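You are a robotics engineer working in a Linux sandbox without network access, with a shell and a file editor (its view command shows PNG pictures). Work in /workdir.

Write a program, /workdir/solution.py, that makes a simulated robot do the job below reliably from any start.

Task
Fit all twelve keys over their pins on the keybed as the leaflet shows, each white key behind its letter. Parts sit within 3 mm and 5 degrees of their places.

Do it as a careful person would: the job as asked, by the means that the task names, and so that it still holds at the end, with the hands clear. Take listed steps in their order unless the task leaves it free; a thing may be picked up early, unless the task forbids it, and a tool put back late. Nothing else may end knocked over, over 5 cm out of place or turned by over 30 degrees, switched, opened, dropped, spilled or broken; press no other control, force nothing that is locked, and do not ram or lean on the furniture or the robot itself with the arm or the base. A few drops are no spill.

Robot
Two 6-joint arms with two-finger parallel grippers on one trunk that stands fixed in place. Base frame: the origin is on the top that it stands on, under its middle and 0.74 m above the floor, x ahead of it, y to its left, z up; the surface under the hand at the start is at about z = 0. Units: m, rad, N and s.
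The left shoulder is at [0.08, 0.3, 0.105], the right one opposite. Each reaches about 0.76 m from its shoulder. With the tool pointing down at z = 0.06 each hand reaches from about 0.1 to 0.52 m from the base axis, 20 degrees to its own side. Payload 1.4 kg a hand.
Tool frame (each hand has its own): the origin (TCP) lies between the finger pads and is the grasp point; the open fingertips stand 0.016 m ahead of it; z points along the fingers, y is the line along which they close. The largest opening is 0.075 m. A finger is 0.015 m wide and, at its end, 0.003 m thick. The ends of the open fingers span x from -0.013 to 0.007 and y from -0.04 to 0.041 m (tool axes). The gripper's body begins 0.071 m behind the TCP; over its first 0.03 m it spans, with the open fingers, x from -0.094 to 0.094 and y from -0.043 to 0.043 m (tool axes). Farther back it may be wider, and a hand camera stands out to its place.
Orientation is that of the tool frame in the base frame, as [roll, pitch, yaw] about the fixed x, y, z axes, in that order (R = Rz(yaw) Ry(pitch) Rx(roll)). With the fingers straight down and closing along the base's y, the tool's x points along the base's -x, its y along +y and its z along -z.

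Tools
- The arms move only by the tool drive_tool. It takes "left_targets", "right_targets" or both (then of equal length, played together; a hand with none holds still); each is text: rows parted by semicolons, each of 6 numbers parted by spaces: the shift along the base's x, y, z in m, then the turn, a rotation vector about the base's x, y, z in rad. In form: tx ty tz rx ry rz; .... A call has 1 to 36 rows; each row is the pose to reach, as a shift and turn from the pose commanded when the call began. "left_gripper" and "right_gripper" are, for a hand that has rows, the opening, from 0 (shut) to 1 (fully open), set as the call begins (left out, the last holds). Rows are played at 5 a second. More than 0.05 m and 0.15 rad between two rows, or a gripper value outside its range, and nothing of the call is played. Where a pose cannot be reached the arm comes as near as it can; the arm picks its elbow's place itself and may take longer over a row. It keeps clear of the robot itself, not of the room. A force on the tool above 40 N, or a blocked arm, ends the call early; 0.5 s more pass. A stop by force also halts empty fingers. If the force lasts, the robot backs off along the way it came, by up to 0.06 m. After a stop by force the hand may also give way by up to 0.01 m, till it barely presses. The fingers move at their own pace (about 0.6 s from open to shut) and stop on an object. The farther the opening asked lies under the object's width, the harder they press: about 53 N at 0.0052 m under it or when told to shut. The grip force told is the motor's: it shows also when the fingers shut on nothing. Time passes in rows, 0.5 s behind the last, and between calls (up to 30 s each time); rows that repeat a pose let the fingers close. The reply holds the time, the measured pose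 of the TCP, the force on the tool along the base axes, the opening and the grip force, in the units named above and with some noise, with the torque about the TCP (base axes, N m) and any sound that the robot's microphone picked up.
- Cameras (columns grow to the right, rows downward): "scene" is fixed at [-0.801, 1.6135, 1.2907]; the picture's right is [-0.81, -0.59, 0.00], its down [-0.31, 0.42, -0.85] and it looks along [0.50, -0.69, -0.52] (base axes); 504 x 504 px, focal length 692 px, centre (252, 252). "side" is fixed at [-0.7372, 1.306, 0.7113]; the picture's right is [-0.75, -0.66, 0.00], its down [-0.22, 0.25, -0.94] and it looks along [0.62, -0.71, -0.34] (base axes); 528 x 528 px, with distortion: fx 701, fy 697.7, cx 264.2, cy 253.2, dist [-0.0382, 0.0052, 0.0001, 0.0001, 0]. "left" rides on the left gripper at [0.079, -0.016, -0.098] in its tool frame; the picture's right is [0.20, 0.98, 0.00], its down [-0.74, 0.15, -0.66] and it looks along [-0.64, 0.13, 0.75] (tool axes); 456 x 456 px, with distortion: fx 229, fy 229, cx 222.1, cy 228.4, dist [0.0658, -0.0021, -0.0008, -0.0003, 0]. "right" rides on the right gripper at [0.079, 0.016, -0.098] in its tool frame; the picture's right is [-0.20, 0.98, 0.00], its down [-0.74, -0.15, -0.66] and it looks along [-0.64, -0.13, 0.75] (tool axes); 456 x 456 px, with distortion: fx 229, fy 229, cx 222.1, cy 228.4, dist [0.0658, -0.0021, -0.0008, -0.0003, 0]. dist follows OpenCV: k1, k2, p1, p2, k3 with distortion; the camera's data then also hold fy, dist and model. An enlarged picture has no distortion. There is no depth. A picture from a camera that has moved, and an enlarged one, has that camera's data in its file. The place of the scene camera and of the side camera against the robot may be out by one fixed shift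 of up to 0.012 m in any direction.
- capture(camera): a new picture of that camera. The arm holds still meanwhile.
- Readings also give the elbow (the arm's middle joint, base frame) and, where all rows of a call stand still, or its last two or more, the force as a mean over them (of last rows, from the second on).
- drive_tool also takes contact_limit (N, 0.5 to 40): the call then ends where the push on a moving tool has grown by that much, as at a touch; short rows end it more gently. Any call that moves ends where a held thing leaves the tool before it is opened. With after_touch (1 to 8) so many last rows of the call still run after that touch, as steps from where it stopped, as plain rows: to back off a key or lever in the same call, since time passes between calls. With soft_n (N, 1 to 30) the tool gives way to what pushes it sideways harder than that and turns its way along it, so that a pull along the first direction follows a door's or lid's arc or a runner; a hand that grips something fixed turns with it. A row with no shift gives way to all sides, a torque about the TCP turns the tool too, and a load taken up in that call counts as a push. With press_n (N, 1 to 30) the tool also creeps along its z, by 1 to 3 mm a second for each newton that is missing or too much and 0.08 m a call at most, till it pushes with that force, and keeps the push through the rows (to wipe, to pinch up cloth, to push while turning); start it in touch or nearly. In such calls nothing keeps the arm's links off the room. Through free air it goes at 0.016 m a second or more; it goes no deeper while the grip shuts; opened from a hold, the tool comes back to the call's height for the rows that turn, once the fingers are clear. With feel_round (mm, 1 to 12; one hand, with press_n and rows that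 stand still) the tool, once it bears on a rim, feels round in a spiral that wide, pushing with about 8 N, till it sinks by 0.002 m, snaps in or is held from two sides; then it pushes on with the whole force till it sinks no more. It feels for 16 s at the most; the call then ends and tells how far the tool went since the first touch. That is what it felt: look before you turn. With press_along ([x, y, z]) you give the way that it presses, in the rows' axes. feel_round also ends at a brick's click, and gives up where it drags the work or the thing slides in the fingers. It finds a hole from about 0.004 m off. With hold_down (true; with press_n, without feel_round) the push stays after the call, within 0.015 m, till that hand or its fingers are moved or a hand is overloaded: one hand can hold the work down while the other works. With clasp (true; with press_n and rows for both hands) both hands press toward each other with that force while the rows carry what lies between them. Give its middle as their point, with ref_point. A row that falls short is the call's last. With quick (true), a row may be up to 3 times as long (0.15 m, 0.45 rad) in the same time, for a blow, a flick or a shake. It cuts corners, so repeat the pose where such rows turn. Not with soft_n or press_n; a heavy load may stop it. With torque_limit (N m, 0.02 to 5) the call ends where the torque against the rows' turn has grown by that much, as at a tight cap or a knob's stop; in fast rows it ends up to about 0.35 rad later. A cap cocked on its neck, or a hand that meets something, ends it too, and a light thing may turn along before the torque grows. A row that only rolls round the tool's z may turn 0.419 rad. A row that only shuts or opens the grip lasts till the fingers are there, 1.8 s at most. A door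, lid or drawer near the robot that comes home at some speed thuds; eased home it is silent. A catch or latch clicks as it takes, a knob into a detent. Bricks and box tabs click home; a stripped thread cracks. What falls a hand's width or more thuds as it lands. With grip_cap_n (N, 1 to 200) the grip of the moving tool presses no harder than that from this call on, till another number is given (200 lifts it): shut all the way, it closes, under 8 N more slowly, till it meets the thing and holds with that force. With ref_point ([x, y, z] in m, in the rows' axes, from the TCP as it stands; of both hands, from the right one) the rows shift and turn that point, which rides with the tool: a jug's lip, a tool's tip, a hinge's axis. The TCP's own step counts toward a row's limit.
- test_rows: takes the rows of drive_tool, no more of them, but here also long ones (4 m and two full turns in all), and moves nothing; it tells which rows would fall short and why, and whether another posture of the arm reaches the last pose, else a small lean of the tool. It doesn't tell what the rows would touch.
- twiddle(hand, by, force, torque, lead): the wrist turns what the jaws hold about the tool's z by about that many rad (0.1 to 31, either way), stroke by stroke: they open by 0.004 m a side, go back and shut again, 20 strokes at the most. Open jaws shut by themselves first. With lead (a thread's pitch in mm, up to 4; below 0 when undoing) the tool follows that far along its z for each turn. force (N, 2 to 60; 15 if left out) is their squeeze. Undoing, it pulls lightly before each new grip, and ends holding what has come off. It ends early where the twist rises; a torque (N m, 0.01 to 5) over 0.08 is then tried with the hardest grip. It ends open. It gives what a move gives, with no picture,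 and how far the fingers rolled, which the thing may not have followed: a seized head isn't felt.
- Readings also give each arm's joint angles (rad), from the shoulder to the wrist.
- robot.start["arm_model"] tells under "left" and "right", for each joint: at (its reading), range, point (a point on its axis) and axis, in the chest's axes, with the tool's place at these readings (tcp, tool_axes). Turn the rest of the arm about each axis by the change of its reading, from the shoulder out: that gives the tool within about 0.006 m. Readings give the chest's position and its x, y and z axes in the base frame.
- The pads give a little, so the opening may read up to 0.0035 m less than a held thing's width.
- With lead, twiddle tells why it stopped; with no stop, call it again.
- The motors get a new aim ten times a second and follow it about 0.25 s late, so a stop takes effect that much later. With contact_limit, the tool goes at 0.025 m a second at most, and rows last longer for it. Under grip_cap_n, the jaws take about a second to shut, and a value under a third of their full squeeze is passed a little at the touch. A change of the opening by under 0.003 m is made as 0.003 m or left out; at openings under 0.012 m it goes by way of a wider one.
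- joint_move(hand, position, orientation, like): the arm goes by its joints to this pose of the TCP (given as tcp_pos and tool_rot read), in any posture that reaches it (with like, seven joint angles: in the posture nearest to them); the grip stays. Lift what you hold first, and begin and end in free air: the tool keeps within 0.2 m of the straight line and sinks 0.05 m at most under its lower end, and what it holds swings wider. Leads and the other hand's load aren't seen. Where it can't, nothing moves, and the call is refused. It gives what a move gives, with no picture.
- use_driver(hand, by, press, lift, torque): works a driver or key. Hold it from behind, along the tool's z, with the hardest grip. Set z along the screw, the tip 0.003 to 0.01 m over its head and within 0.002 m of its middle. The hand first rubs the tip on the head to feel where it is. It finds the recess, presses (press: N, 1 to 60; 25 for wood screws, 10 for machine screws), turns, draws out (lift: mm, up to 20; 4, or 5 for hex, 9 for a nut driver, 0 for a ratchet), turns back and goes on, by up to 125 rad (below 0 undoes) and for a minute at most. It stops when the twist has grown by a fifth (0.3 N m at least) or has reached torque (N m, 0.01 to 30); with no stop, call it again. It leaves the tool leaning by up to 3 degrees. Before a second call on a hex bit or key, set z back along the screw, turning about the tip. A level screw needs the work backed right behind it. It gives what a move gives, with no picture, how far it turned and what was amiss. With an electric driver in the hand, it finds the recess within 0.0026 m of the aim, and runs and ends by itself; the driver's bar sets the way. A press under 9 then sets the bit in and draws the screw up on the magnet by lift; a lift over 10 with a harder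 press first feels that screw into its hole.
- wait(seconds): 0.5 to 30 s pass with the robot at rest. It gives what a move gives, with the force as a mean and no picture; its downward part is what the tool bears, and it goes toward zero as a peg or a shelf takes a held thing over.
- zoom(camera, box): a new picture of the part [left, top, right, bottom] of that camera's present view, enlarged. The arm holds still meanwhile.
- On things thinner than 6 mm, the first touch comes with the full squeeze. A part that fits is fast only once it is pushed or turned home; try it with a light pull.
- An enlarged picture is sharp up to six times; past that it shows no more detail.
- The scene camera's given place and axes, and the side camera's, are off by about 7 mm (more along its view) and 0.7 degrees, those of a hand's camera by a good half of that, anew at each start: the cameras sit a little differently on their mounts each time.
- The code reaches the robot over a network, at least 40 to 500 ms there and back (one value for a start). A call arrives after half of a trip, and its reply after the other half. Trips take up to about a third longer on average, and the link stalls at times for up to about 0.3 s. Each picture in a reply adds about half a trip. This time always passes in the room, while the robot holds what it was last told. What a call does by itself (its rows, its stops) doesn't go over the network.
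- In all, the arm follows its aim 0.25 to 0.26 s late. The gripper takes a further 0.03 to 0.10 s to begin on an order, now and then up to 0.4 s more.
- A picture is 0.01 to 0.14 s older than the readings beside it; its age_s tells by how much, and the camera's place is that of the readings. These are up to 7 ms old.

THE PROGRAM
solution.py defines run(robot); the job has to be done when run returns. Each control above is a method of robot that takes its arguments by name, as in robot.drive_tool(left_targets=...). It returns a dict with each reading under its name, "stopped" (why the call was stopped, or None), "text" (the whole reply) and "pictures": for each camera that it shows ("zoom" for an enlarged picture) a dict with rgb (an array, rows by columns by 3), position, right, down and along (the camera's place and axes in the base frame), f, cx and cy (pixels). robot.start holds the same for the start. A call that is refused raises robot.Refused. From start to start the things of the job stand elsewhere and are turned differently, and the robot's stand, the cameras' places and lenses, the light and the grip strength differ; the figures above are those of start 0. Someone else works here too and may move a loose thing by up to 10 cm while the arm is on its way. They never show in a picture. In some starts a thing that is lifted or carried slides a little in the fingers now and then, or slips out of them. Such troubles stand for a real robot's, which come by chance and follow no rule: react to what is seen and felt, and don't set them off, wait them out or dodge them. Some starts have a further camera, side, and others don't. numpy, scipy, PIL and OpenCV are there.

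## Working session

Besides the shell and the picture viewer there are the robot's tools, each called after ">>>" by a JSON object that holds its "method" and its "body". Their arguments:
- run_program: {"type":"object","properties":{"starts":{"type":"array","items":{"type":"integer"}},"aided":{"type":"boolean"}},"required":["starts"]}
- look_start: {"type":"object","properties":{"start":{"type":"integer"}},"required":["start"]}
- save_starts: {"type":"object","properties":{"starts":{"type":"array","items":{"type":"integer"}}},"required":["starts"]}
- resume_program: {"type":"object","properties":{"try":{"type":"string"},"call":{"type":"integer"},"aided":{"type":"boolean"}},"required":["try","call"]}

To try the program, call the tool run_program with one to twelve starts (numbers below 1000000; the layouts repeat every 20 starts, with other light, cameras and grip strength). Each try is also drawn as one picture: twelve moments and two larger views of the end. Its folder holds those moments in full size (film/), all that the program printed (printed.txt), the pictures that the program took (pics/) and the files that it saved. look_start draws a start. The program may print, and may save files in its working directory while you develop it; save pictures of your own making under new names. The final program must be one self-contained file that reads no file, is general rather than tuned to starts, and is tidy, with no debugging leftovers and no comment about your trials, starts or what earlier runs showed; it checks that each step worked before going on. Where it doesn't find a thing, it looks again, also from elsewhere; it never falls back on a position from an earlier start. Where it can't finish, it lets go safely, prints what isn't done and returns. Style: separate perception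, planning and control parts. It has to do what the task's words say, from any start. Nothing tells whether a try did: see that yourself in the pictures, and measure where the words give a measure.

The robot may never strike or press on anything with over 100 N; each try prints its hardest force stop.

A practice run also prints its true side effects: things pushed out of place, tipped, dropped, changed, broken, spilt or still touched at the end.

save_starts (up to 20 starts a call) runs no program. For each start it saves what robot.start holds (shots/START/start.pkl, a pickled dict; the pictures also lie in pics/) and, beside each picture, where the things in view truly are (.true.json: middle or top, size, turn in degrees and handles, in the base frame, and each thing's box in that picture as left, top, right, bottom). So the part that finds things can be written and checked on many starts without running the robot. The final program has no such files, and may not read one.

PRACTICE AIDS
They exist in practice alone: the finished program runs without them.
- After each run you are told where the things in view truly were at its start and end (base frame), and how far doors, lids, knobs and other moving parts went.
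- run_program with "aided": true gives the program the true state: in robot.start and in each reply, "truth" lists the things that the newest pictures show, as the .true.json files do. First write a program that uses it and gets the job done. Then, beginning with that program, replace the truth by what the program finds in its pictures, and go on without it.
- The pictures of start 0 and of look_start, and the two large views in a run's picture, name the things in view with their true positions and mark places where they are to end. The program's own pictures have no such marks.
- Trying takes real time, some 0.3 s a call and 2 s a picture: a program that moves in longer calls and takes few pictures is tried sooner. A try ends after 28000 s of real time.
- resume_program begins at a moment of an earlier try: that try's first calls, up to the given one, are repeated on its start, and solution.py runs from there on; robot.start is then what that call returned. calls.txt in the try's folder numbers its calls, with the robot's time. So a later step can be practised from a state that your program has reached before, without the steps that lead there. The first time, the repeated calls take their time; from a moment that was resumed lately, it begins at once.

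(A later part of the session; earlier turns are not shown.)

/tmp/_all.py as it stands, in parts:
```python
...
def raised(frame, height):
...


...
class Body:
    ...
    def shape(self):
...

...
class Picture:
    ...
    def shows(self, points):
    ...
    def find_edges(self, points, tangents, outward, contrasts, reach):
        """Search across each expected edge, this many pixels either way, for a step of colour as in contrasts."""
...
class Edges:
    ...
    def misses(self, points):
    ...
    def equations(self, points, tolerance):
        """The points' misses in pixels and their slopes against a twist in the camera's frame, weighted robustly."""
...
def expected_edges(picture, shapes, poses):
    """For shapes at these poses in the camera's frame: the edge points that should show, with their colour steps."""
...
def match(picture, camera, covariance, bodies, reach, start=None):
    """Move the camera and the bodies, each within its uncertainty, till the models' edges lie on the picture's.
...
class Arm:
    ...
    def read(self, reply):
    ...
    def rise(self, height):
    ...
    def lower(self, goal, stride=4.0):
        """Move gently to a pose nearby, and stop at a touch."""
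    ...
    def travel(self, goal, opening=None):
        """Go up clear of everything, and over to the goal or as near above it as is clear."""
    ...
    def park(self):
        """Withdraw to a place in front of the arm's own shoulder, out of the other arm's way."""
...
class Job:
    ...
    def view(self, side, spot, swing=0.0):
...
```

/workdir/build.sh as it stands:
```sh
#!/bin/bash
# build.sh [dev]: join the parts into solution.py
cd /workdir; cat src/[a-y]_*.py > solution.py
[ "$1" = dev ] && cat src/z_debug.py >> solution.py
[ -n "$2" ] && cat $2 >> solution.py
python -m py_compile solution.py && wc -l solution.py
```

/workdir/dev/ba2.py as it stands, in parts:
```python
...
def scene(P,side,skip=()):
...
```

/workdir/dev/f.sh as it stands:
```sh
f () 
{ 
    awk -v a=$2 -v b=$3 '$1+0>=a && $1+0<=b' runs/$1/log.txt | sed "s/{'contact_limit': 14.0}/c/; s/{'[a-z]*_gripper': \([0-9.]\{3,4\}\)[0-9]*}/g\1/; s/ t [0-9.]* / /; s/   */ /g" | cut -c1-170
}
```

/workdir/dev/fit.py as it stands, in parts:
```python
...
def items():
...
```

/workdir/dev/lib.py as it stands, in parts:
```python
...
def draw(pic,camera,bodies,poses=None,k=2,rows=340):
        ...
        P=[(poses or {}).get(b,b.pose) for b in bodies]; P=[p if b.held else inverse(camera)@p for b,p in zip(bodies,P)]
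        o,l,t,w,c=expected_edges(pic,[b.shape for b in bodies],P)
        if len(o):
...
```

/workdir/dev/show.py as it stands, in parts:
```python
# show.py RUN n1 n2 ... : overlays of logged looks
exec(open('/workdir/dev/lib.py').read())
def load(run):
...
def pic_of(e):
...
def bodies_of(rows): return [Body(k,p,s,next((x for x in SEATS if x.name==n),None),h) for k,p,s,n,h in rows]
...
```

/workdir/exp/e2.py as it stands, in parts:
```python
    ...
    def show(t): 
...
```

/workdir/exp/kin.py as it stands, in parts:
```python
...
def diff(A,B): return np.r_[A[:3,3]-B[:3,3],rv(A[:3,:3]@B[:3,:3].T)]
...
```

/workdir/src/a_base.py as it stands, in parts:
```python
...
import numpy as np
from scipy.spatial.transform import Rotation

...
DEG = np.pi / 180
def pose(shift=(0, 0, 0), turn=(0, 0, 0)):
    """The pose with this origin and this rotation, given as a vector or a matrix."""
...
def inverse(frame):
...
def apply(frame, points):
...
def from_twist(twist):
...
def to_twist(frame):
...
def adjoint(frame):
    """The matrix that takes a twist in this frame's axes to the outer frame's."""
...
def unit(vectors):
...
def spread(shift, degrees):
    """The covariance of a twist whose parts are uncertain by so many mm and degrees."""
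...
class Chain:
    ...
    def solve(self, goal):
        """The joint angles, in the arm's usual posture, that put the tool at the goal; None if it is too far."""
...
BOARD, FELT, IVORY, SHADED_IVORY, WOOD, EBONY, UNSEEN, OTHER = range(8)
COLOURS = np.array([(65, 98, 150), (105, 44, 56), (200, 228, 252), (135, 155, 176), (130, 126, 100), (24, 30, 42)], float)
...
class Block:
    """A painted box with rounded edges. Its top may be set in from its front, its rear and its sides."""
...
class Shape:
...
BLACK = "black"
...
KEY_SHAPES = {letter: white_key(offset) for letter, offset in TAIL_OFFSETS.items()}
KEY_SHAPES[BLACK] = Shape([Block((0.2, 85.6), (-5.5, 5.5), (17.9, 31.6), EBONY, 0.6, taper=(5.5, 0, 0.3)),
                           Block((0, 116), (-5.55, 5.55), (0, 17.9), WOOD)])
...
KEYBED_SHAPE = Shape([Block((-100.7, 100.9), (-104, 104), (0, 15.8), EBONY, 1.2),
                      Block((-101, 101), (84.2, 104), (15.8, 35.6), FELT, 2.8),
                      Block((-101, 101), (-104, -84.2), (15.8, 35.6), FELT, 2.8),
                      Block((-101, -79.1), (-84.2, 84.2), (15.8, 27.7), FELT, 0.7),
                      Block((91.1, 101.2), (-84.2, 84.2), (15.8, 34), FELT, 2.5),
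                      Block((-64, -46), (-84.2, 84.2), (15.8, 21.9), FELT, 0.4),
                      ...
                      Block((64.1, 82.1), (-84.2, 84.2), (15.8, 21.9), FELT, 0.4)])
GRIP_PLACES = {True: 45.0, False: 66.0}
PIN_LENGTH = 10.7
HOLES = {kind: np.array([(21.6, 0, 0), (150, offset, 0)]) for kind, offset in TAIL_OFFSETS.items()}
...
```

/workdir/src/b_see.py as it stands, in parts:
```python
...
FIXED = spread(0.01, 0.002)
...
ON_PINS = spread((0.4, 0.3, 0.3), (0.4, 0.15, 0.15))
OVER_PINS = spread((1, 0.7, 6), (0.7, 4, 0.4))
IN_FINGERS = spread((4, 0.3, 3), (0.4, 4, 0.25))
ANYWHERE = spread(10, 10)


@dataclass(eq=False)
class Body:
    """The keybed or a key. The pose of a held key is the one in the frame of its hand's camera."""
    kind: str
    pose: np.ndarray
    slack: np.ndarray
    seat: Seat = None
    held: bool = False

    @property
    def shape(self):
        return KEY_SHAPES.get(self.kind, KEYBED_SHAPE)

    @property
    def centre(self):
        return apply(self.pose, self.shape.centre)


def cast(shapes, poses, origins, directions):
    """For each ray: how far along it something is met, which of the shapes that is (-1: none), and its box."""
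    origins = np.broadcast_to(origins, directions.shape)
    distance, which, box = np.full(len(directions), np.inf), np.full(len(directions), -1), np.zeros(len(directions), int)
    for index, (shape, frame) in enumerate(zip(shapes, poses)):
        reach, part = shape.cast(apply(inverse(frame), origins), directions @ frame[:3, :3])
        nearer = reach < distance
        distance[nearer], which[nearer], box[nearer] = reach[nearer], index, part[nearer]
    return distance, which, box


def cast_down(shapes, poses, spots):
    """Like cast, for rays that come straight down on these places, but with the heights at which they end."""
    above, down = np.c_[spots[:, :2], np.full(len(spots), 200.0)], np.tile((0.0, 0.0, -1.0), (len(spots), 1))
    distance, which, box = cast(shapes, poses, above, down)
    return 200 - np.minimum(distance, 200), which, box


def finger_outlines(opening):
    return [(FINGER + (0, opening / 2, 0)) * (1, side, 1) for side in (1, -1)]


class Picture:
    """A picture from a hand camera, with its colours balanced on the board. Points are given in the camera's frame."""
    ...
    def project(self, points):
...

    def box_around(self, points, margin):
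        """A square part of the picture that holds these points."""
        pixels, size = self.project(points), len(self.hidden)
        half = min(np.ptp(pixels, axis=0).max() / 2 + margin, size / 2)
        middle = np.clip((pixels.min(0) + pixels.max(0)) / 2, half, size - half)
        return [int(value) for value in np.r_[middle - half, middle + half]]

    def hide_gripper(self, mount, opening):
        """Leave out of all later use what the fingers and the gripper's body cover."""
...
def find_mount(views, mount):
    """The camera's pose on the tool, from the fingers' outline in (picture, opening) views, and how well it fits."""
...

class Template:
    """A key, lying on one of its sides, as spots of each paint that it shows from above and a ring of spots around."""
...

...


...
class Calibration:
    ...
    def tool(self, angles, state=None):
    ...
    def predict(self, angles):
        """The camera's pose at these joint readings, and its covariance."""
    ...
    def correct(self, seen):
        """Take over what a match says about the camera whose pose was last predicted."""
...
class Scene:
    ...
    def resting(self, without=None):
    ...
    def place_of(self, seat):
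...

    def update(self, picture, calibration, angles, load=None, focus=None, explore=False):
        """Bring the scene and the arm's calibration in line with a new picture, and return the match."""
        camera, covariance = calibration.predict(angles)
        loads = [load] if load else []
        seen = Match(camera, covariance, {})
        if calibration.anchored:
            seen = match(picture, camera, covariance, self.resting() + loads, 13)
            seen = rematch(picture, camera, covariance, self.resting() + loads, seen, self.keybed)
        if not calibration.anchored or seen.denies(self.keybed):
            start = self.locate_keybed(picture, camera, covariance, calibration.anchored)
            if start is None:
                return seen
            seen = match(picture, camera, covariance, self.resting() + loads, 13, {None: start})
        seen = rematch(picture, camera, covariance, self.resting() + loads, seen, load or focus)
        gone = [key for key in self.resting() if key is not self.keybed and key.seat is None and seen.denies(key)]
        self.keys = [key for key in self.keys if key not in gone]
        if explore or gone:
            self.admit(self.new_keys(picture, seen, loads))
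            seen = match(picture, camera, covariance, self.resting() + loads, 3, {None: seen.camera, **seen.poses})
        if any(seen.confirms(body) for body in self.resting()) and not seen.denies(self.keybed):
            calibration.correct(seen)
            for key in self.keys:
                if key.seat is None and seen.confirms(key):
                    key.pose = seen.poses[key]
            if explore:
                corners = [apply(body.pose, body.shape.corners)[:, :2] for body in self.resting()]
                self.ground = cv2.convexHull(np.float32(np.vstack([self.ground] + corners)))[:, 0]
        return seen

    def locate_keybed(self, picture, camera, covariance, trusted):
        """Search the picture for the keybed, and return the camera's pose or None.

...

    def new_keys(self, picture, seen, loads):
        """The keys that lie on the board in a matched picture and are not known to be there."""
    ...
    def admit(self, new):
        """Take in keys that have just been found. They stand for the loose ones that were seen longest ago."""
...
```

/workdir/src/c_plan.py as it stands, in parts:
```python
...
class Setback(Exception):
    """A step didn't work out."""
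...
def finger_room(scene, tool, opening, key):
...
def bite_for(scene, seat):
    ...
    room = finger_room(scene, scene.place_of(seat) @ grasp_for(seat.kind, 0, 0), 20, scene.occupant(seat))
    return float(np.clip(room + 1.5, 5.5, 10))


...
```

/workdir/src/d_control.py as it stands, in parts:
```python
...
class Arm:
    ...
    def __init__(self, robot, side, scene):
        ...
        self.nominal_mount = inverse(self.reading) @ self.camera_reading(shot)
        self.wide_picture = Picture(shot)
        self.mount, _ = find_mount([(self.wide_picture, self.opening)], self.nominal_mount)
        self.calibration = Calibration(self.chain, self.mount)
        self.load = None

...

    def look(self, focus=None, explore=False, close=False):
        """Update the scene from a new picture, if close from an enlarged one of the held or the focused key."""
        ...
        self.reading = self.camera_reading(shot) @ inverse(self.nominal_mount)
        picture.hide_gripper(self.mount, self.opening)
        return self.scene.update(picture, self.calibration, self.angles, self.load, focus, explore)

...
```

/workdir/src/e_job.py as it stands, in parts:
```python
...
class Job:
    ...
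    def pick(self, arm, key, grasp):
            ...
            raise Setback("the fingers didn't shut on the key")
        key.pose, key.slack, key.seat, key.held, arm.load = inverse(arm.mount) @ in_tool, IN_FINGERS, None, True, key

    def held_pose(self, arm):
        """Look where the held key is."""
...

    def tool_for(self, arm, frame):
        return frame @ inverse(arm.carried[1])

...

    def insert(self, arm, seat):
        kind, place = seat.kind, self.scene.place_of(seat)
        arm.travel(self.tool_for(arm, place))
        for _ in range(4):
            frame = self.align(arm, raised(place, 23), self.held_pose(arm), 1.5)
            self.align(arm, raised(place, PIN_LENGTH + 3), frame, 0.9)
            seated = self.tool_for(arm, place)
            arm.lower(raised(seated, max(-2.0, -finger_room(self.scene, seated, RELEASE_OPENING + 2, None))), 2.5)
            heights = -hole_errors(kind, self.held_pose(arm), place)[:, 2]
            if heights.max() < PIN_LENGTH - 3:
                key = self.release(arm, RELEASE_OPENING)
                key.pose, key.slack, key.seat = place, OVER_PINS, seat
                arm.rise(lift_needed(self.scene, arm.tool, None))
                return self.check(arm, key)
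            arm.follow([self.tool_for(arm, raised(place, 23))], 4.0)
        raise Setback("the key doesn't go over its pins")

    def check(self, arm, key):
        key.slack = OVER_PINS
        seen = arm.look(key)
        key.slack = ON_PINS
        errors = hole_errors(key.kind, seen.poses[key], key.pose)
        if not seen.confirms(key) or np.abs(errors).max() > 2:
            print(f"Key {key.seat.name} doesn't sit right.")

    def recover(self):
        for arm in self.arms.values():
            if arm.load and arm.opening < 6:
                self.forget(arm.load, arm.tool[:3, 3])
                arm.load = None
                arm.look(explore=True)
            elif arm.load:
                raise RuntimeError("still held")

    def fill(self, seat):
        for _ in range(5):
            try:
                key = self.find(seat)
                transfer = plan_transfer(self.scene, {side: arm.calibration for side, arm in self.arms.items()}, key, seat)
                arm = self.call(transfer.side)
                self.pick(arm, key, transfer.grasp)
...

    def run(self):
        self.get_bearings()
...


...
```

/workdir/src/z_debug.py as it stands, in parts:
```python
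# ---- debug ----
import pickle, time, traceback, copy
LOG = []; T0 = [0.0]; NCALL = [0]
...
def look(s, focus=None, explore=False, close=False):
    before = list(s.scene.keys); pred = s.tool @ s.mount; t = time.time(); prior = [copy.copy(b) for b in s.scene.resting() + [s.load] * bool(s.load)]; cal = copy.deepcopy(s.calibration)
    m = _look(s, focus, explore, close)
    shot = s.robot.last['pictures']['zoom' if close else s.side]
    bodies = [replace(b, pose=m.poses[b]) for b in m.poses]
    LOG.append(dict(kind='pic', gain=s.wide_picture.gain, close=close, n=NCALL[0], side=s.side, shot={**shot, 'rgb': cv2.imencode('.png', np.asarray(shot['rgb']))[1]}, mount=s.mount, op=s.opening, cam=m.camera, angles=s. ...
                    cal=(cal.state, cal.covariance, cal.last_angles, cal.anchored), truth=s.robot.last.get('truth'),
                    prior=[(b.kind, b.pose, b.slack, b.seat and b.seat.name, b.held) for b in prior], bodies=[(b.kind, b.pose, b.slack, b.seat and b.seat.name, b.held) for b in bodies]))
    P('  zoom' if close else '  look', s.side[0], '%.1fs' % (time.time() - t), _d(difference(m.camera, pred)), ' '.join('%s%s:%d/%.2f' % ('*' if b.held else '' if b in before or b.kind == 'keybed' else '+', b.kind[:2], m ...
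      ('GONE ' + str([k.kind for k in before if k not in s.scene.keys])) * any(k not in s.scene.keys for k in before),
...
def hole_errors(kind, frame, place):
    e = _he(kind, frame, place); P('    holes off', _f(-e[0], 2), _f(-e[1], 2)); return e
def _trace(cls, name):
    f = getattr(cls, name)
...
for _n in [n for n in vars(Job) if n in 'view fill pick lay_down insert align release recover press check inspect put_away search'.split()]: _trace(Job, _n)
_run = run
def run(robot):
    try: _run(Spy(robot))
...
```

View /workdir/pics/m.png

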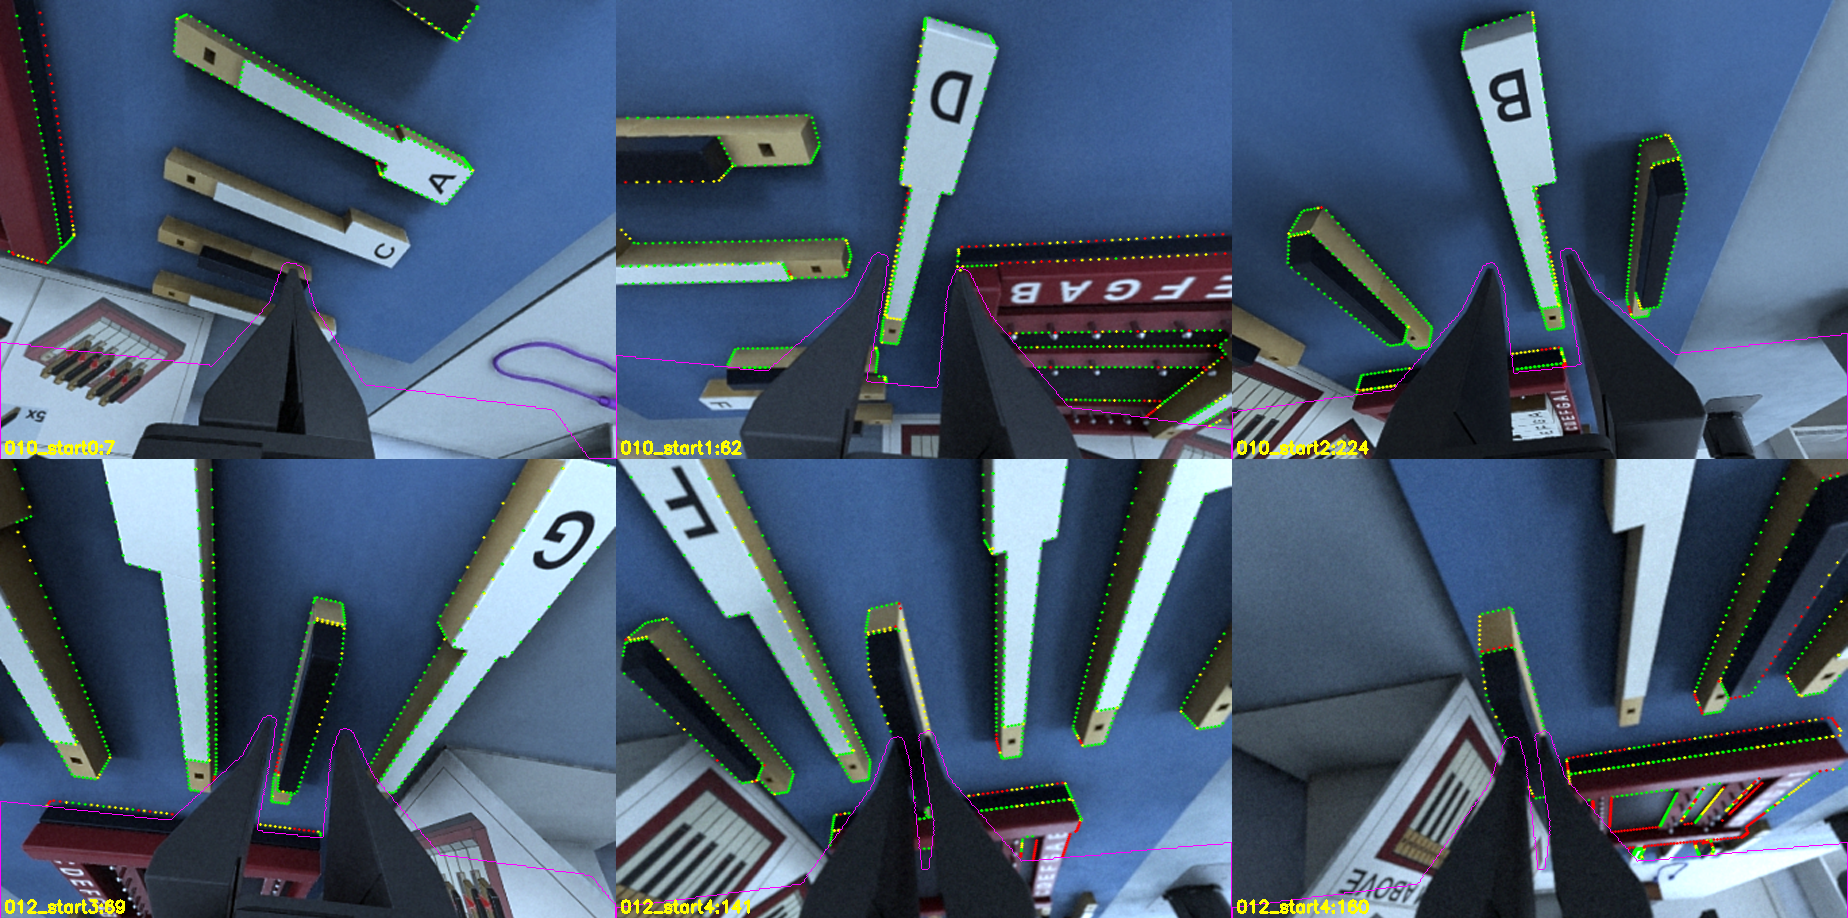

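```bash
cd /workdir; python - <<'EOF'
s=open('src/a_base.py').read()
s=s.replace("Block((0.2, 85.6), (-5.5, 5.5), (17.9, 31.6), EBONY, 0.6, taper=(5.5, 0, 0.3))","Block((0.05, 85.6), (-5.5, 5.5), (17.5, 31.6), EBONY, 0.6, taper=(5.6, 0, 0.3))")
open('src/a_base.py','w').write(s)
EOF
cat > dev/fitb.py <<'EOF'
# fit the dimensions of one shape over logged pictures by finite differences
exec(open('dev/show.py').read().split("if __name__")[0])
def black(v): return Shape([Block((0.05,v[0]),(-v[1],v[1]),(17.5,v[2]),EBONY,v[3],taper=(v[4],v[5],v[6])),Block((0,v[7]),(-v[8],v[8]),(0,v[9]),WOOD)])
def bed(v): return Shape([Block((v[0],v[1]),(-v[2],v[2]),(v[3],v[4]),EBONY,v[5]),Block((v[6],v[7]),(v[8],v[9]),(v[4],v[10]),FELT,v[11]),Block((v[6],v[7]),(-v[9],-v[8]),(v[4],v[10]),FELT,v[11]),
   Block((v[12],v[13]),(-v[8],v[8]),(v[4],v[14]),FELT,v[15]),Block((v[16],v[17]),(-v[8],v[8]),(v[4],v[18]),FELT,v[19])]+[Block((v[20+2*i],v[21+2*i]),(-v[8],v[8]),(v[4],v[26]),FELT,.4) for i in range(3)])
if sys.argv[1]=='b': make,kind,v0=black,BLACK,np.array([85.6,5.5,31.6,.6,5.6,0,.3,116,5.55,17.9])
else: make,kind,v0=bed,'keybed',np.array([-100.7,100.9,104,0,15.8,1.2,-101,101,84.2,104,35.6,2.8,-101,-79.1,27.7,.7,91.1,101.2,34,2.5,-64,-46,-21,-3,64.1,82.1,21.9])
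E=[e for r in sys.argv[2:] for e in load(r)['log'] if e['kind']=='pic' and e['bodies'] and not e.get('close')]
for it in range(2):
  sh=make(v0); alts=[make(v0+1e-4*d) for d in np.eye(len(v0))]
  if kind==BLACK: KEY_SHAPES[BLACK]=sh
  else: KEYBED_SHAPE=sh
  def pts(s,q,w):
    n=s.edge_normals[q]; return s.edge[q]+(w-n.sum(1)/(1+n.prod(1).sum(1,keepdims=True)))*s.radius[s.edge_block[q],None]
  N=len(v0); H=np.zeros((N,N)); g=np.zeros(N); rs=[]
  for e in E:
    B=bodies_of(e['bodies']); p=pic_of(e)
    for b in B:
        if b.seat: b.pose=B[0].pose@b.seat.pose
    if kind==BLACK and not any(b.kind==BLACK and p.shows(apply(b.pose if b.held else inverse(e['cam'])@b.pose,b.shape.centre)*1.).any() or b.held and b.kind==BLACK for b in B): continue
    m=match(p,e['cam'],spread(3,1),B,3)
    good=[i for i,b in enumerate(B) if m.evidence.get(b,0)>20 and m.support[b]>.5]
    P=[m.poses[b] if b.held else inverse(m.camera)@m.poses[b] for b in B]
    o,l,t,w,c=expected_edges(p,[b.shape for b in B],P)[:5]; k=np.isin(o,good); o,l,t,w,c=o[k],l[k],t[k],w[k],c[k]
    if len(o)<50: continue
    PP=np.array(P)[o]; X=(PP[:,:3,:3]@l[...,None])[...,0]+PP[:,:3,3]; ed=p.find_edges(X,t,w,c,2); r,J=ed.equations(X,.8)
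    A=np.zeros((len(r),6+6*len(B))); S=np.zeros((len(r),N)); I=np.zeros((A.shape[1],)*2); I[:6,:6]=np.linalg.inv(spread(10,5)); dr=np.zeros(len(I))
    for i,b in enumerate(B):
        s=o==i; I[6*i+6:6*i+12,6*i+6:6*i+12]=np.linalg.inv(b.slack); dr[6*i+6:6*i+12]=to_twist(inverse(b.pose)@m.poses[b])
        if not s.any(): continue
        A[s,:6]=0 if b.held else -J[s]; Jl=J[s]@adjoint(P[i]); A[s,6*i+6:6*i+12]=Jl
        if b.kind!=kind: continue
        ww=w[s]@P[i][:3,:3]; tt=t[s]@P[i][:3,:3]; allq=np.arange(len(sh.edge))
        q=np.array([(np.linalg.norm(pts(sh,allq,a)-x,axis=1)+(abs(sh.tangent@tq)<.999)).argmin() for a,x,tq in zip(ww,l[s],tt)])
        S[s]=np.array([((pts(a,q,ww)-pts(sh,q,ww))*Jl[:,:3]).sum(1)/1e-4 if len(a.edge)==len(sh.edge) else np.zeros(len(q)) for a in alts]).T
        rs+=list(ed.misses(X)[s&ed.found])
    Ni=np.linalg.inv(A.T@A+I); SA=S.T@A; H+=S.T@S-SA@Ni@SA.T; g+=S.T@r-SA@Ni@(A.T@r+I@dr)
  pr=np.eye(N)/.5**2; x=-np.linalg.solve(H+pr,g); sd=np.sqrt(np.diag(np.linalg.inv(H+pr))); v0=v0+x
  print('median',np.median(np.abs(rs)),'\n',v0,'\n',x,'\n',sd)
EOF
time python dev/fitb.py b 012_start3 012_start4 010_start2 & (time python dev/fitb.py k 012_start4 010_start3 > /tmp/k.txt 2>&1; ) ; wait; cat /tmp/k.txt
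```

```text
median 0.16558297345464143 
 [ 85.88   5.44  31.66   0.62   5.75   0.04   0.17 115.8    5.61  18.11] 
 [ 0.28 -0.06  0.06  0.02  0.15  0.04 -0.13 -0.2   0.06  0.21] 
 [0.1  0.03 0.05 0.08 0.07 0.1  0.04 0.07 0.01 0.03]
median 0.1462429035003728 
 [ 85.99   5.41  31.66   0.6    5.84   0.07   0.12 115.8    5.62  18.16] 
 [ 0.11 -0.03  0.   -0.02  0.08  0.03 -0.05 -0.01  0.01  0.04] 
 [0.09 0.03 0.05 0.09 0.07 0.1  0.04 0.06 0.01 0.02]
median 0.2702571321043996 
 [-100.97  100.93  104.15    0.61   15.84    1.54 -101.15  101.     84.49  103.93   35.58    2.57 -101.14  -79.15   26.99    0.56   91.4   101.66   34.07    2.39  -64.01  -46.25  -20.84   -3.16   64.55   82.31   21.91] 
 [-0.27  0.03  0.15  0.61  0.04  0.34 -0.15 -0.    0.29 -0.07 -0.02 -0.23 -0.14 -0.05 -0.71 -0.14  0.3   0.46  0.07 -0.11 -0.01 -0.25  0.16 -0.16  0.45  0.21  0.01] 
 [0.08 0.14 0.13 0.11 0.09 0.15 0.06 0.5  0.06 0.05 0.09 0.14 0.05 0.05 0.19 0.19 0.31 0.32 0.21 0.41 0.04 0.07 0.06 0.1  0.11 0.25 0.13]
median 0.16319680398754377 
 [-101.06  101.09  104.06    0.96   15.82    1.34 -101.16  101.09   84.68  103.92   35.41    2.29 -101.15  -79.14   26.62    0.34   91.58  101.99   33.97    2.29  -64.03  -46.25  -20.82   -3.13   64.71   82.48   21.85] 
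 [-0.09  0.16 -0.09  0.34 -0.02 -0.2  -0.01  0.09  0.19 -0.   -0.16 -0.28 -0.01  0.01 -0.37 -0.22  0.18  0.33 -0.1  -0.1  -0.01 -0.    0.02  0.03  0.16  0.17 -0.06] 
 [0.07 0.19 0.12 0.13 0.11 0.12 0.06 0.15 0.07 0.08 0.1  0.13 0.05 0.05 0.18 0.18 0.31 0.33 0.21 0.4  0.05 0.07 0.07 0.1  0.13 0.25 0.13]
real	1m35.272s
user	1m37.859s
sys	0m0.856s

real	1m53.103s
user	2m1.526s
sys	0m1.186s
```

```bash
cd /workdir; python - <<'EOF'
s=open('src/a_base.py').read()
a=s.index("KEY_SHAPES[BLACK] = Shape("); b=s.index("GRIP_PLACES =")
s=s[:a]+'''KEY_SHAPES[BLACK] = Shape([Block((0.05, 86), (-5.43, 5.43), (17.5, 31.65), EBONY, 0.6, taper=(5.9, 0, 0.13)),
                           Block((0, 115.9), (-5.6, 5.6), (0, 18.15), WOOD)])

# The keybed's frame: the origin is under its middle, x points away from the lettered slip and z up.
KEYBED_SHAPE = Shape([Block((-101.1, 101.1), (-104, 104), (1, 15.8), EBONY, 1.4),
                      Block((-101.1, 101.1), (84.7, 103.9), (15.8, 35.4), FELT, 2.3),
                      Block((-101.1, 101.1), (-103.9, -84.7), (15.8, 35.4), FELT, 2.3),
                      Block((-101.1, -79.1), (-84.7, 84.7), (15.8, 26.5), FELT, 0.3),
                      Block((91.6, 101.8), (-84.7, 84.7), (15.8, 34), FELT, 2.3),
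                      Block((-64, -46.2), (-84.7, 84.7), (15.8, 21.85), FELT, 0.4),
                      Block((-20.9, -3.1), (-84.7, 84.7), (15.8, 21.85), FELT, 0.4),
                      Block((64.6, 82.4), (-84.7, 84.7), (15.8, 21.85), FELT, 0.4)])
'''+s[b:]
open('src/a_base.py','w').write(s)

s=open('src/b_see.py').read()
s=s.replace('''IN_FINGERS = spread((4, 0.3, 3), (0.4, 4, 0.25))
''','''IN_FINGERS = spread((4, 0.5, 3), (0.4, 4, 0.4))
GRIPPED = spread(0.25, 0.2)
''')
a=s.index("@dataclass\nclass Match:"); b=s.index("class Template:")
s=s[:a]+'''@dataclass
class Match:
    """What a picture says about the camera's pose and the bodies in view."""
    camera: np.ndarray
    covariance: np.ndarray
    poses: dict
    overall: float = 0.0  # the share of all expected edges that are there
    support: dict = field(default_factory=dict)  # the same for each body; the keybed's counts the keys on it
    evidence: dict = field(default_factory=dict)  # how many edge points were expected

    def confirms(self, body):
        return self.evidence.get(body, 0) >= 25 and self.support[body] >= 0.6

    def denies(self, body):
        return self.evidence.get(body, 0) >= 40 and self.support[body] < 0.4

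    def fixed(self, without=None):
        """The bodies as they were seen, to serve as the backdrop of another match."""
        return [replace(body, pose=frame) for body, frame in self.poses.items() if body is not without]


def expected_edges(picture, shapes, poses, count):
    """The edge points that should show of the first few shapes, which have these poses in the camera's frame.

    Each comes with its owner, its place on it, its direction, the way out, and two colour steps to look for: the
    plain one, and one that is blind to the other steps that lie close beside it.
    """
    parts = []
    for index, (shape, frame) in enumerate(zip(shapes[:count], poses)):
        sight = shape.edge - inverse(frame)[:3, 3]
        corner = shape.edge_normals.sum(1) / (1 + shape.edge_normals.prod(1).sum(1, keepdims=True))
        outward = unit(np.cross(sight, shape.tangent))
        outward *= np.sign((outward * corner).sum(1))[:, None]
        rounded = shape.edge + (outward - corner) * shape.radius[shape.edge_block, None]
        keep = ((sight[:, None] * shape.edge_normals).sum(2) < 0).any(1) & picture.shows(apply(frame, shape.edge))
        grazing = (np.abs(shape.tangent[:, 0]) > 0.9) & (np.abs(unit(sight)[:, 1]) < 0.4)
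        turn = frame[:3, :3].T
        parts.append((np.full(keep.sum(), index), rounded[keep], apply(frame, shape.edge[keep]),
                      shape.tangent[keep] @ turn, outward[keep] @ turn, shape.edge_block[keep], grazing[keep]))
    owner, local, points, tangents, outward, block, grazing = map(np.concatenate, zip(*parts))
    pixel = outward * points[:, 2:] / picture.focal[0]
    rays = np.concatenate([points + step * pixel for step in (-2.5, -0.8, 0.8, 2.5, -0.1, 0.1)])
    distance, which, part = (values.reshape(6, -1) for values in cast(shapes, poses, np.zeros(3), rays))
    paints = np.full(which.shape, BOARD)
    for index, shape in enumerate(shapes):
        paints[which == index] = shape.paint[part[which == index]]
    steps = np.diff(COLOURS[paints[:4]], axis=0)
    beside = steps[[0, 2]].transpose(1, 0, 2)
    overlap = np.linalg.solve(beside @ beside.transpose(0, 2, 1) + 100 * np.eye(2), beside @ steps[1][..., None])
    blind = steps[1] - (overlap * beside).sum(1)
    keep = (which[4] == owner) & (part[4] == block) & (distance[5] > 0.99) & (np.linalg.norm(blind, axis=1) > 45)
    keep &= ((paints[4] == paints[1]) | (paints[5] == paints[2])) & ~np.isin(paints[1:3], (IVORY, SHADED_IVORY)).all(0)
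    # At a grazing angle, the side of a black key mirrors its surroundings.
    keep &= ~(grazing & (which[1] == which[2]) & (np.sort(paints[1:3], axis=0).T == (WOOD, EBONY)).all(1))
    return [values[keep] for values in (owner, local, tangents, outward, blind, steps[1])]


def match(picture, camera, covariance, bodies, reach, start=None, backdrop=()):
    """Move the camera and the bodies, each within its uncertainty, till the models' edges lie on the picture's.

    The start may give other poses than the believed ones to begin with; the camera's stands under None. The bodies of
    the backdrop stay as they are.
    """
    priors = [camera] + [body.pose for body in bodies]
    frames = [(start or {}).get(body, prior) for body, prior in zip([None] + bodies, priors)]
    information = np.linalg.inv(block_diag(covariance, *[body.slack for body in bodies]))
    everything = bodies + list(backdrop)

    def in_camera():
        back, poses = inverse(frames[0]), frames[1:] + [body.pose for body in backdrop]
        return [frame if body.held else back @ frame for body, frame in zip(everything, poses)]

    def placed(owner, local):
        poses = np.array(in_camera())[owner]
        return (poses[:, :3, :3] @ local[..., None])[..., 0] + poses[:, :3, 3]

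    for width in [width for width in (26, 19, 13, 8, 5, 3) if width <= reach] + [2]:
        owner, local, tangents, outward, blind, plain = expected_edges(
            picture, [body.shape for body in everything], in_camera(), len(bodies))
        if not len(owner):
            return Match(camera, covariance, dict(zip(bodies, priors[1:])))
        edges = picture.find_edges(placed(owner, local), tangents, outward, blind, width)
        for tolerance in (width, width / 1.5, width / 2.5, width / 3):
            miss, slope = edges.equations(placed(owner, local), tolerance)
            slopes = np.zeros((len(miss), len(information)))
            for index, (body, frame) in enumerate(zip(bodies, in_camera())):
                own = owner == index
                slopes[own, :6] = 0 if body.held else -slope[own]
                slopes[own, 6 * index + 6:6 * index + 12] = slope[own] @ adjoint(frame)
            drift = np.concatenate([to_twist(inverse(prior) @ frame) for prior, frame in zip(priors, frames)])
            normal = slopes.T @ slopes + information
            step = -np.linalg.solve(normal, slopes.T @ miss + information @ drift)
            frames = [frame @ from_twist(twist) for frame, twist in zip(frames, step.reshape(-1, 6))]
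    points = placed(owner, local)
    hue = plain - np.outer(plain @ unit(COLOURS[IVORY]), unit(COLOURS[IVORY]))
    searches = [edges] + [picture.find_edges(points, tangents, outward, contrasts, 2) for contrasts in (plain, hue)]
    hit = np.any([np.abs(search.misses(points)) < 1.1 for search in searches], axis=0)
    result = Match(frames[0], np.linalg.inv(normal)[:6, :6], dict(zip(bodies, frames[1:])), hit.mean())
    for index, (body, frame) in enumerate(zip(bodies, in_camera())):
        lengthwise = np.abs(tangents @ frame[:3, 0]) > 0.5
        parts = [other for other, key in enumerate(bodies) if other == index or (key.seat and body.kind == "keybed")]
        groups = [hit[np.isin(owner, parts) & (lengthwise == kind)] for kind in (True, False)]
        result.support[body] = min((group.sum() + 1.5) / (len(group) + 2) for group in groups)
        result.evidence[body] = sum(map(len, groups))
    return result


def match_scene(picture, camera, covariance, bodies):
    """The best match, trying other starts for the camera as long as many edges are missing."""
    best = match(picture, camera, covariance, bodies, 13)
    for shift in np.vstack([np.eye(3), -np.eye(3)]) * 9:
        if best.overall < 0.7 and best.evidence:
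            other = match(picture, camera, covariance, bodies, 13, {None: pose(shift) @ camera})
            best = other if other.overall > best.overall + 0.05 else best
    return best


def refit(picture, seen, key):
    """Amend a match for a key whose edges were only partly found, if it fits clearly better somewhere near."""
    slack, changes = key.slack, [pose((shift, 0, 0)) for shift in (0, 4, -4, 8, -8, 12, -12)]
    if key.seat:
        front, rear = HOLES[key.kind][:, 0]
        changes = [pose((front, 0, first), (0, (first - second) / (rear - front), 0)) @ pose((-front, 0, 0))
                   for first, second in product((0, PIN_LENGTH / 2, PIN_LENGTH), repeat=2)]
    elif key.held:
        slack, pivot = IN_FINGERS, pose((GRIP_PLACES[key.kind == BLACK], 0, key.shape.size[2] - 5))
        changes += [pivot @ pose((0, 0, drop), (0, pitch * DEG, 0)) @ inverse(pivot)
                    for drop, pitch in product((0, -4), (0, 5, -5, 11, -11, 18, -18))]
    needed = seen.support.get(key, 1) + 0.1
    for change in changes:
        if needed < 0.92:
            guess = replace(key, pose=key.pose @ change, slack=slack)
            other = match(picture, seen.camera, FIXED, [guess], 5, backdrop=seen.fixed(key))
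            if other.confirms(guess) and other.support[guess] > needed:
                seen.poses[key], seen.evidence[key] = other.poses[guess], other.evidence[guess]
                seen.support[key] = needed = other.support[guess]


'''+s[b:]
a=s.index("    def update(self, picture"); b=s.index("    def locate_keybed")
s=s[:a]+'''    def update(self, picture, calibration, angles, load=None, focus=None, explore=False):
        """Bring the scene and the arm's calibration in line with a new picture, and return the match."""
        camera, covariance = calibration.predict(angles)
        loads = [load] if load else []
        seen = Match(camera, covariance, {})
        if calibration.anchored:
            seen = match_scene(picture, camera, covariance, self.resting() + loads)
        if not calibration.anchored or (seen.denies(self.keybed) and seen.evidence[self.keybed] > 250):
            start = self.locate_keybed(picture, camera, covariance, calibration.anchored)
            if start is None:
                return seen
            seen = match(picture, camera, covariance, self.resting() + loads, 13, {None: start})
        refit(picture, seen, load or focus) if load or focus else None
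        gone = [key for key in self.keys if key.seat is None and not key.held and seen.denies(key)]
        self.keys = [key for key in self.keys if key not in gone]
        if explore or gone:
            self.admit(self.new_keys(picture, seen, loads))
            seen = match(picture, camera, covariance, self.resting() + loads, 3, {None: seen.camera, **seen.poses})
        if any(seen.confirms(body) for body in self.resting()) and not seen.denies(self.keybed):
            calibration.correct(seen)
        for key in self.keys:
            if key.seat is None and not key.held and seen.confirms(key):
                key.pose = seen.poses[key]
        if explore:
            corners = [apply(body.pose, body.shape.corners)[:, :2] for body in self.resting()]
            self.ground = cv2.convexHull(np.float32(np.vstack([self.ground] + corners)))[:, 0]
        return seen

'''+s[b:]
s=s.replace('''    def box_around(self, points, margin):
        """A square part of the picture that holds these points."""
        pixels, size = self.project(points), len(self.hidden)
        half = min(np.ptp(pixels, axis=0).max() / 2 + margin, size / 2)
        middle = np.clip((pixels.min(0) + pixels.max(0)) / 2, half, size - half)
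        return [int(value) for value in np.r_[middle - half, middle + half]]

''','')
open('src/b_see.py','w').write(s)
s=open('src/a_base.py').read()
s=s.replace("from scipy.spatial","from scipy.linalg import block_diag\nfrom scipy.spatial")
open('src/a_base.py','w').write(s)

s=open('src/d_control.py').read()
a=s.index("    def look(self"); b=s.index("        picture.hide_gripper")
s=s[:a]+'''    def look(self, focus=None, explore=False):
        shot = self.robot.capture(camera=self.side)["pictures"][self.side]
        self.reading = self.camera_reading(shot) @ inverse(self.nominal_mount)
        picture = Picture(shot, self.gain)
        self.gain = picture.gain
'''+s[b:]
s=s.replace('''        self.wide_picture = Picture(shot)
        self.mount, _ = find_mount([(self.wide_picture, self.opening)], self.nominal_mount)
''','''        picture = Picture(shot)
        self.gain = picture.gain
        self.mount, _ = find_mount([(picture, self.opening)], self.nominal_mount)
''')
open('src/d_control.py','w').write(s)
s=open('src/z_debug.py').read()
s=s.replace(", close=False):","):").replace("explore, close)","explore)").replace("'zoom' if close else s.side","s.side").replace("gain=s.wide_picture.gain, close=close","gain=s.gain").replace("'  zoom' if close else '  look'","'  look'")
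open('src/z_debug.py','w').write(s)
s=open('dev/lib.py').read()
s=s.replace("o,l,t,w,c=expected_edges(pic,[b.shape for b in bodies],P)","o,l,t,w,c,_=expected_edges(pic,[b.shape for b in bodies],P,len(P))")
open('dev/lib.py','w').write(s)
s=open('dev/fitb.py').read()
s=s.replace("for b in B],P)[:5]","for b in B],P,len(P))[:5]")
open('dev/fitb.py','w').write(s)
EOF
python dev/t11.py b 010_start2 010_start3 | tr '|' '\n'; python dev/t11.py b 012_start3 012_start4 | sed 's/|Z[^|]*//g'; python dev/t14.py 010_start0:7 010_start1:62 010_start2:224 012_start3:69 012_start4:141 012_start4:160 012_start3:109 010_start2:250
```

```text
start2 250 l bl 
w u-0.7 z+1.5 +0.0 v-0.1 -0.2 0.98 
w u-0.5 z+1.2 -0.1 v+0.1 -0.1 0.98 
w u-0.6 z+1.4 -0.2 v+0.0 -0.1 0.98 
w u-0.6 z+1.4 -0.1 v+0.1 -0.0 0.98 
w u-0.3 z+0.9 -0.4 v+0.3 +0.1 0.95
start3 221 l bl 
w u-1.0 z-1.6 -3.8 v-0.1 +0.3 0.98 
w u-1.0 z-1.5 -3.8 v-0.0 +0.3 0.98 
w u-0.7 z-2.0 -3.9 v+0.1 +0.5 0.98 
w u-0.9 z-1.7 -3.8 v+0.1 +0.4 0.90 
w u-2.0 z-0.1 -3.3 v-0.3 +0.0 0.93
start3 74 l bl |w u-1.2 z+0.6 +0.5 v-0.4 -0.2 0.96 |w u-1.3 z+0.7 +0.7 v-0.4 -0.3 0.96 |w u-1.3 z+0.7 +0.6 v-0.4 -0.3 0.96
start3 95 l bl |w u+0.1 z+1.0 +0.7 v+0.2 +0.6 0.98 |w u+0.0 z+0.9 +0.7 v+0.2 +0.5 0.98 |w u+0.0 z+0.9 +0.7 v+0.2 +0.5 0.98
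start4 72 l bl |w u-0.3 z+0.6 -0.0 v+0.2 +0.6 0.98 |w u-0.3 z+0.5 +0.0 v+0.2 +0.6 0.98 |w u-0.3 z+0.5 -0.0 v+0.1 +0.5 0.98
start4 94 l bl |w u-0.1 z+0.2 -0.5 v-0.1 +0.3 0.98 |w u-0.2 z+0.2 -0.4 v-0.1 +0.3 0.98 |w u-0.2 z+0.3 -0.4 v-0.1 +0.2 0.98
start4 118 r bl |w u+0.3 z-0.2 -0.6 v-0.1 -0.4 0.98 |w u-0.1 z+0.2 -0.4 v-0.1 -0.3 0.98 |w u-0.1 z+0.3 -0.4 v-0.0 -0.2 0.98
start4 138 r bl |w u-1.5 z+1.6 -0.0 v+0.4 +0.6 0.98 |w u-1.9 z+2.2 +0.7 v+0.4 +0.8 0.96 |w u-1.7 z+1.9 +0.4 v+0.4 +0.6 0.96
start4 157 r bl |w u-0.6 z+1.2 -0.4 v-0.4 -0.6 0.98 |w u-0.5 z+1.0 -0.2 v-0.3 -0.4 0.95 |w u-0.3 z+0.5 -1.8 v-0.3 -0.6 0.95
010_start0:7 sd [2.08 1.67 1.57 0.31 0.31 0.3 ] [ 0.97  1.11 -0.42 -0.03 -0.16  0.06] ke:113/0.75[-0. -0.  0.] bl:36/0.94[-0.1  0.7  0.4] A:209/0.99[-0.3  1.7 -0.3]
010_start1:62 sd [1.67 1.72 1.6  0.27 0.27 0.27] [-0.8  -0.17 -5.2   0.99 -0.16 -0.15] ke:269/0.94[ 0. -0.  0.] C:75/0.90[-0.1 -0.  -0. ] B:139/0.99[-1.4  0.8 -0. ] D:216/0.99[-1.3 -0.8 -0. ] bl:41/0.94[-3.6 -0.5 -1.5] bl:57/0.93[-0.9  1.6 -0.1]
010_start2:224 sd [1.5  1.45 1.34 0.26 0.26 0.26] [-0.22 -0.88 -0.58 -0.11 -0.35  0.11] ke:95/0.96[-0.  0. -0.] bl:129/0.99[-0.8  0.4 -0.2] bl:106/0.99[ 0.1  1.  -0.1] B:184/0.99[-0.3  0.9 -0.1]
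012_start3:69 sd [1.37 1.21 1.04 0.23 0.24 0.22] [ 0.3   0.47  0.06 -0.    0.06 -0.07] ke:36/0.88[ 0. -0.  0.] A:107/0.95[ 0.3 -0.3 -0.1] C:149/0.93[ 0.4 -0.4 -0. ] bl:112/0.99[ 0.4 -0.3 -0.1] G:137/0.96[ 0.3 -0.5  0. ]
012_start4:141 sd [1.4  1.3  1.17 0.25 0.26 0.25] [-0.07 -0.75  0.11  0.13 -0.07 -0.04] ke:151/0.74[-0.  0.  0.] B:134/0.98[ 0.1  0.3 -0. ] bl:28/0.97[-0.4  2.   0.2] D:159/0.93[-0.9  0.2  0. ] F:170/0.98[-0.1  0.  -0. ] bl:127/0.97[ 1.1 -0.1 -0.2] bl:59/0.95[-1.6  0.2  0.1]
012_start4:160 sd [1.47 1.38 1.3  0.25 0.26 0.25] [-0.98  2.83 -0.09 -0.17 -0.19 -0.33] ke:459/0.68[-0. -0.  0.] bl:28/0.82[10.6  7.9  9.7] C:62/0.96[ 9.7  9.4 -2.1] D:33/0.97[ 1.   1.6 -1.6] bl:98/0.83[1.2 1.7 0.1] bl:62/0.95[-0.6 -0.2 -0.1]
012_start3:109 sd [1.72 1.6  1.44 0.3  0.3  0.3 ] [ 0.89 -1.34  0.82 -0.06  0.18  0.  ] ke:36/0.92[-0.  0. -0.] bl:115/0.93[0.1 0.1 0.3] B:121/0.98[1.2 0.5 0. ] D:152/0.99[ 0.6 -0.8  0.3] F:124/0.94[ 0.5 -0.1  0.3]
010_start2:250 sd [1.38 1.37 1.24 0.26 0.26 0.26] [-0.18  0.48  0.24 -0.   -0.03  0.13] ke:729/0.96[ 0. -0.  0.] A:122/0.98[ 0.1 -0.1 -0.1] E:103/0.95[-0.2  0.1 -0. ] C:47/0.93[0.1 0.2 0. ] bl:121/0.99[1.2 1.4 0.2] G:137/0.98[ 0.2 -0.3  0. ] D:63/0.96[-0.1  0.1 -0. ] F:50/0.97[-0.2  0.1 -0. ] B:88/0.98[-0.2 -0.  -0.1] bl:61/0.98[-0.7 -0.1 -0.1]
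```

```bash
cd /workdir; python - <<'EOF'
s=open('src/b_see.py').read()
s=s.replace('''        refit(picture, seen, load or focus) if load or focus else None
''','''        if load or focus:
            refit(picture, seen, load or focus)
''')
open('src/b_see.py','w').write(s)
s=open('src/c_plan.py').read()
s=s.replace("np.clip(room + 1.5, 5.5, 10)","np.clip(room + 1.5, 5, 10)")
open('src/c_plan.py','w').write(s)
s=open('src/e_job.py').read()
a=s.index("    def held_pose"); b=s.index("    def tool_for")
s=s[:a]+'''        arm.rise(lift_needed(self.scene, arm.tool, arm.carried))
        self.held_pose(arm)

    def held_pose(self, arm):
        """Look where the held key is."""
        key, seen = arm.load, arm.look()
        if not seen.confirms(key):
            raise Setback("the key isn't in the fingers as it was")
        if key.slack is IN_FINGERS or np.abs(hole_errors(key.kind, seen.poses[key], key.pose)).max() > 0.6:
            key.pose, key.slack = seen.poses[key], GRIPPED
        return seen.camera @ key.pose

'''+s[b:]
s=s.replace("None, True, key\n\n        arm.rise","None, True, key\n        arm.rise")
a=s.index("    def insert"); b=s.index("    def run(self)")
s=s[:a]+'''    def insert(self, arm, seat):
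        kind, place = seat.kind, self.scene.place_of(seat)
        arm.travel(self.tool_for(arm, place))
        for shift in (0, 0, 1.5, -1.5):
            aim = place @ pose((shift, 0, 0))
            frame = self.align(arm, raised(aim, 23), self.held_pose(arm), 1.3)
            self.align(arm, raised(aim, PIN_LENGTH + 3), frame, 1.0)
            seated = self.tool_for(arm, aim)
            arm.lower(raised(seated, max(0.0, -finger_room(self.scene, seated, RELEASE_OPENING, None)) - 2), 2.5)
            heights = -hole_errors(kind, self.held_pose(arm), place)[:, 2]
            if heights.max() < PIN_LENGTH - 2:
                key = self.release(arm, RELEASE_OPENING)
                key.pose, key.slack, key.seat = place, OVER_PINS, seat
                arm.rise(lift_needed(self.scene, arm.tool, None))
                return self.check(arm, key)
            arm.rise(26 - heights.min())
            arm.load.slack = IN_FINGERS
        raise Setback("the key doesn't go over its pins")

    def check(self, arm, key):
        key.slack = OVER_PINS
        seen = arm.look(key)
        key.slack = ON_PINS
        errors = hole_errors(key.kind, seen.poses[key], key.pose)
        if not seen.confirms(key) or np.abs(errors).max() > 2:
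            print(f"Key {key.seat.name} doesn't sit right.")

    def recover(self):
        for arm in self.arms.values():
            if arm.load and arm.opening < 6:
                self.forget(arm.load, arm.tool[:3, 3])
                arm.load = None
                arm.look(explore=True)
                arm.park()
                raise RuntimeError("dropped")
            elif arm.load:
                raise RuntimeError("still held")

    def fill(self, seat):
        for _ in range(5):
            try:
                key = self.find(seat)
                transfer = plan_transfer(self.scene, {side: arm.calibration for side, arm in self.arms.items()}, key, seat)
                arm = self.call(transfer.side)
                self.pick(arm, key, transfer.grasp)
                if transfer.stopover is None:
                    return self.insert(arm, seat)
                self.lay_down(arm, transfer.stopover)
            except Setback as setback:
                print(f"Key {seat.name}: {setback}.")
                self.recover()

'''+s[b:]
open('src/e_job.py','w').write(s)
s=open('src/z_debug.py').read()
s=s.replace("_run = run\n",'''def _rows(B): return [(b.kind, b.pose, b.slack, b.seat and b.seat.name, b.held) for b in B]
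def snapshot(job):
    LOG.append(dict(kind='snap', n=NCALL[0], bodies=_rows([job.scene.keybed] + job.scene.keys), ground=job.scene.ground,
                    arms={k: copy.deepcopy({**{a: v for a, v in vars(arm).items() if isinstance(v, (np.ndarray, float))}, 'cal': {a: v for a, v in vars(arm.calibration).items() if a != 'chain'}}) for k, arm in job.arms.items()}))
_fill = Job.fill
def fill(s, *a):
    snapshot(s); return _fill(s, *a)
Job.fill = fill
_run = run
''')
s=s.replace("    e = _he(kind, frame, place); P(","    e = _he(kind, frame, place)\n    if sys._getframe(1).f_code.co_name != 'held_pose': P(").replace("_f(-e[1], 2)); return e","_f(-e[1], 2))\n    return e").replace("import pickle,","import sys, pickle,")
open('src/z_debug.py','w').write(s)
EOF
sed -i "s/14.0}/28.0}/" dev/f.sh; ./build.sh dev
```

```text
1391 solution.py
```

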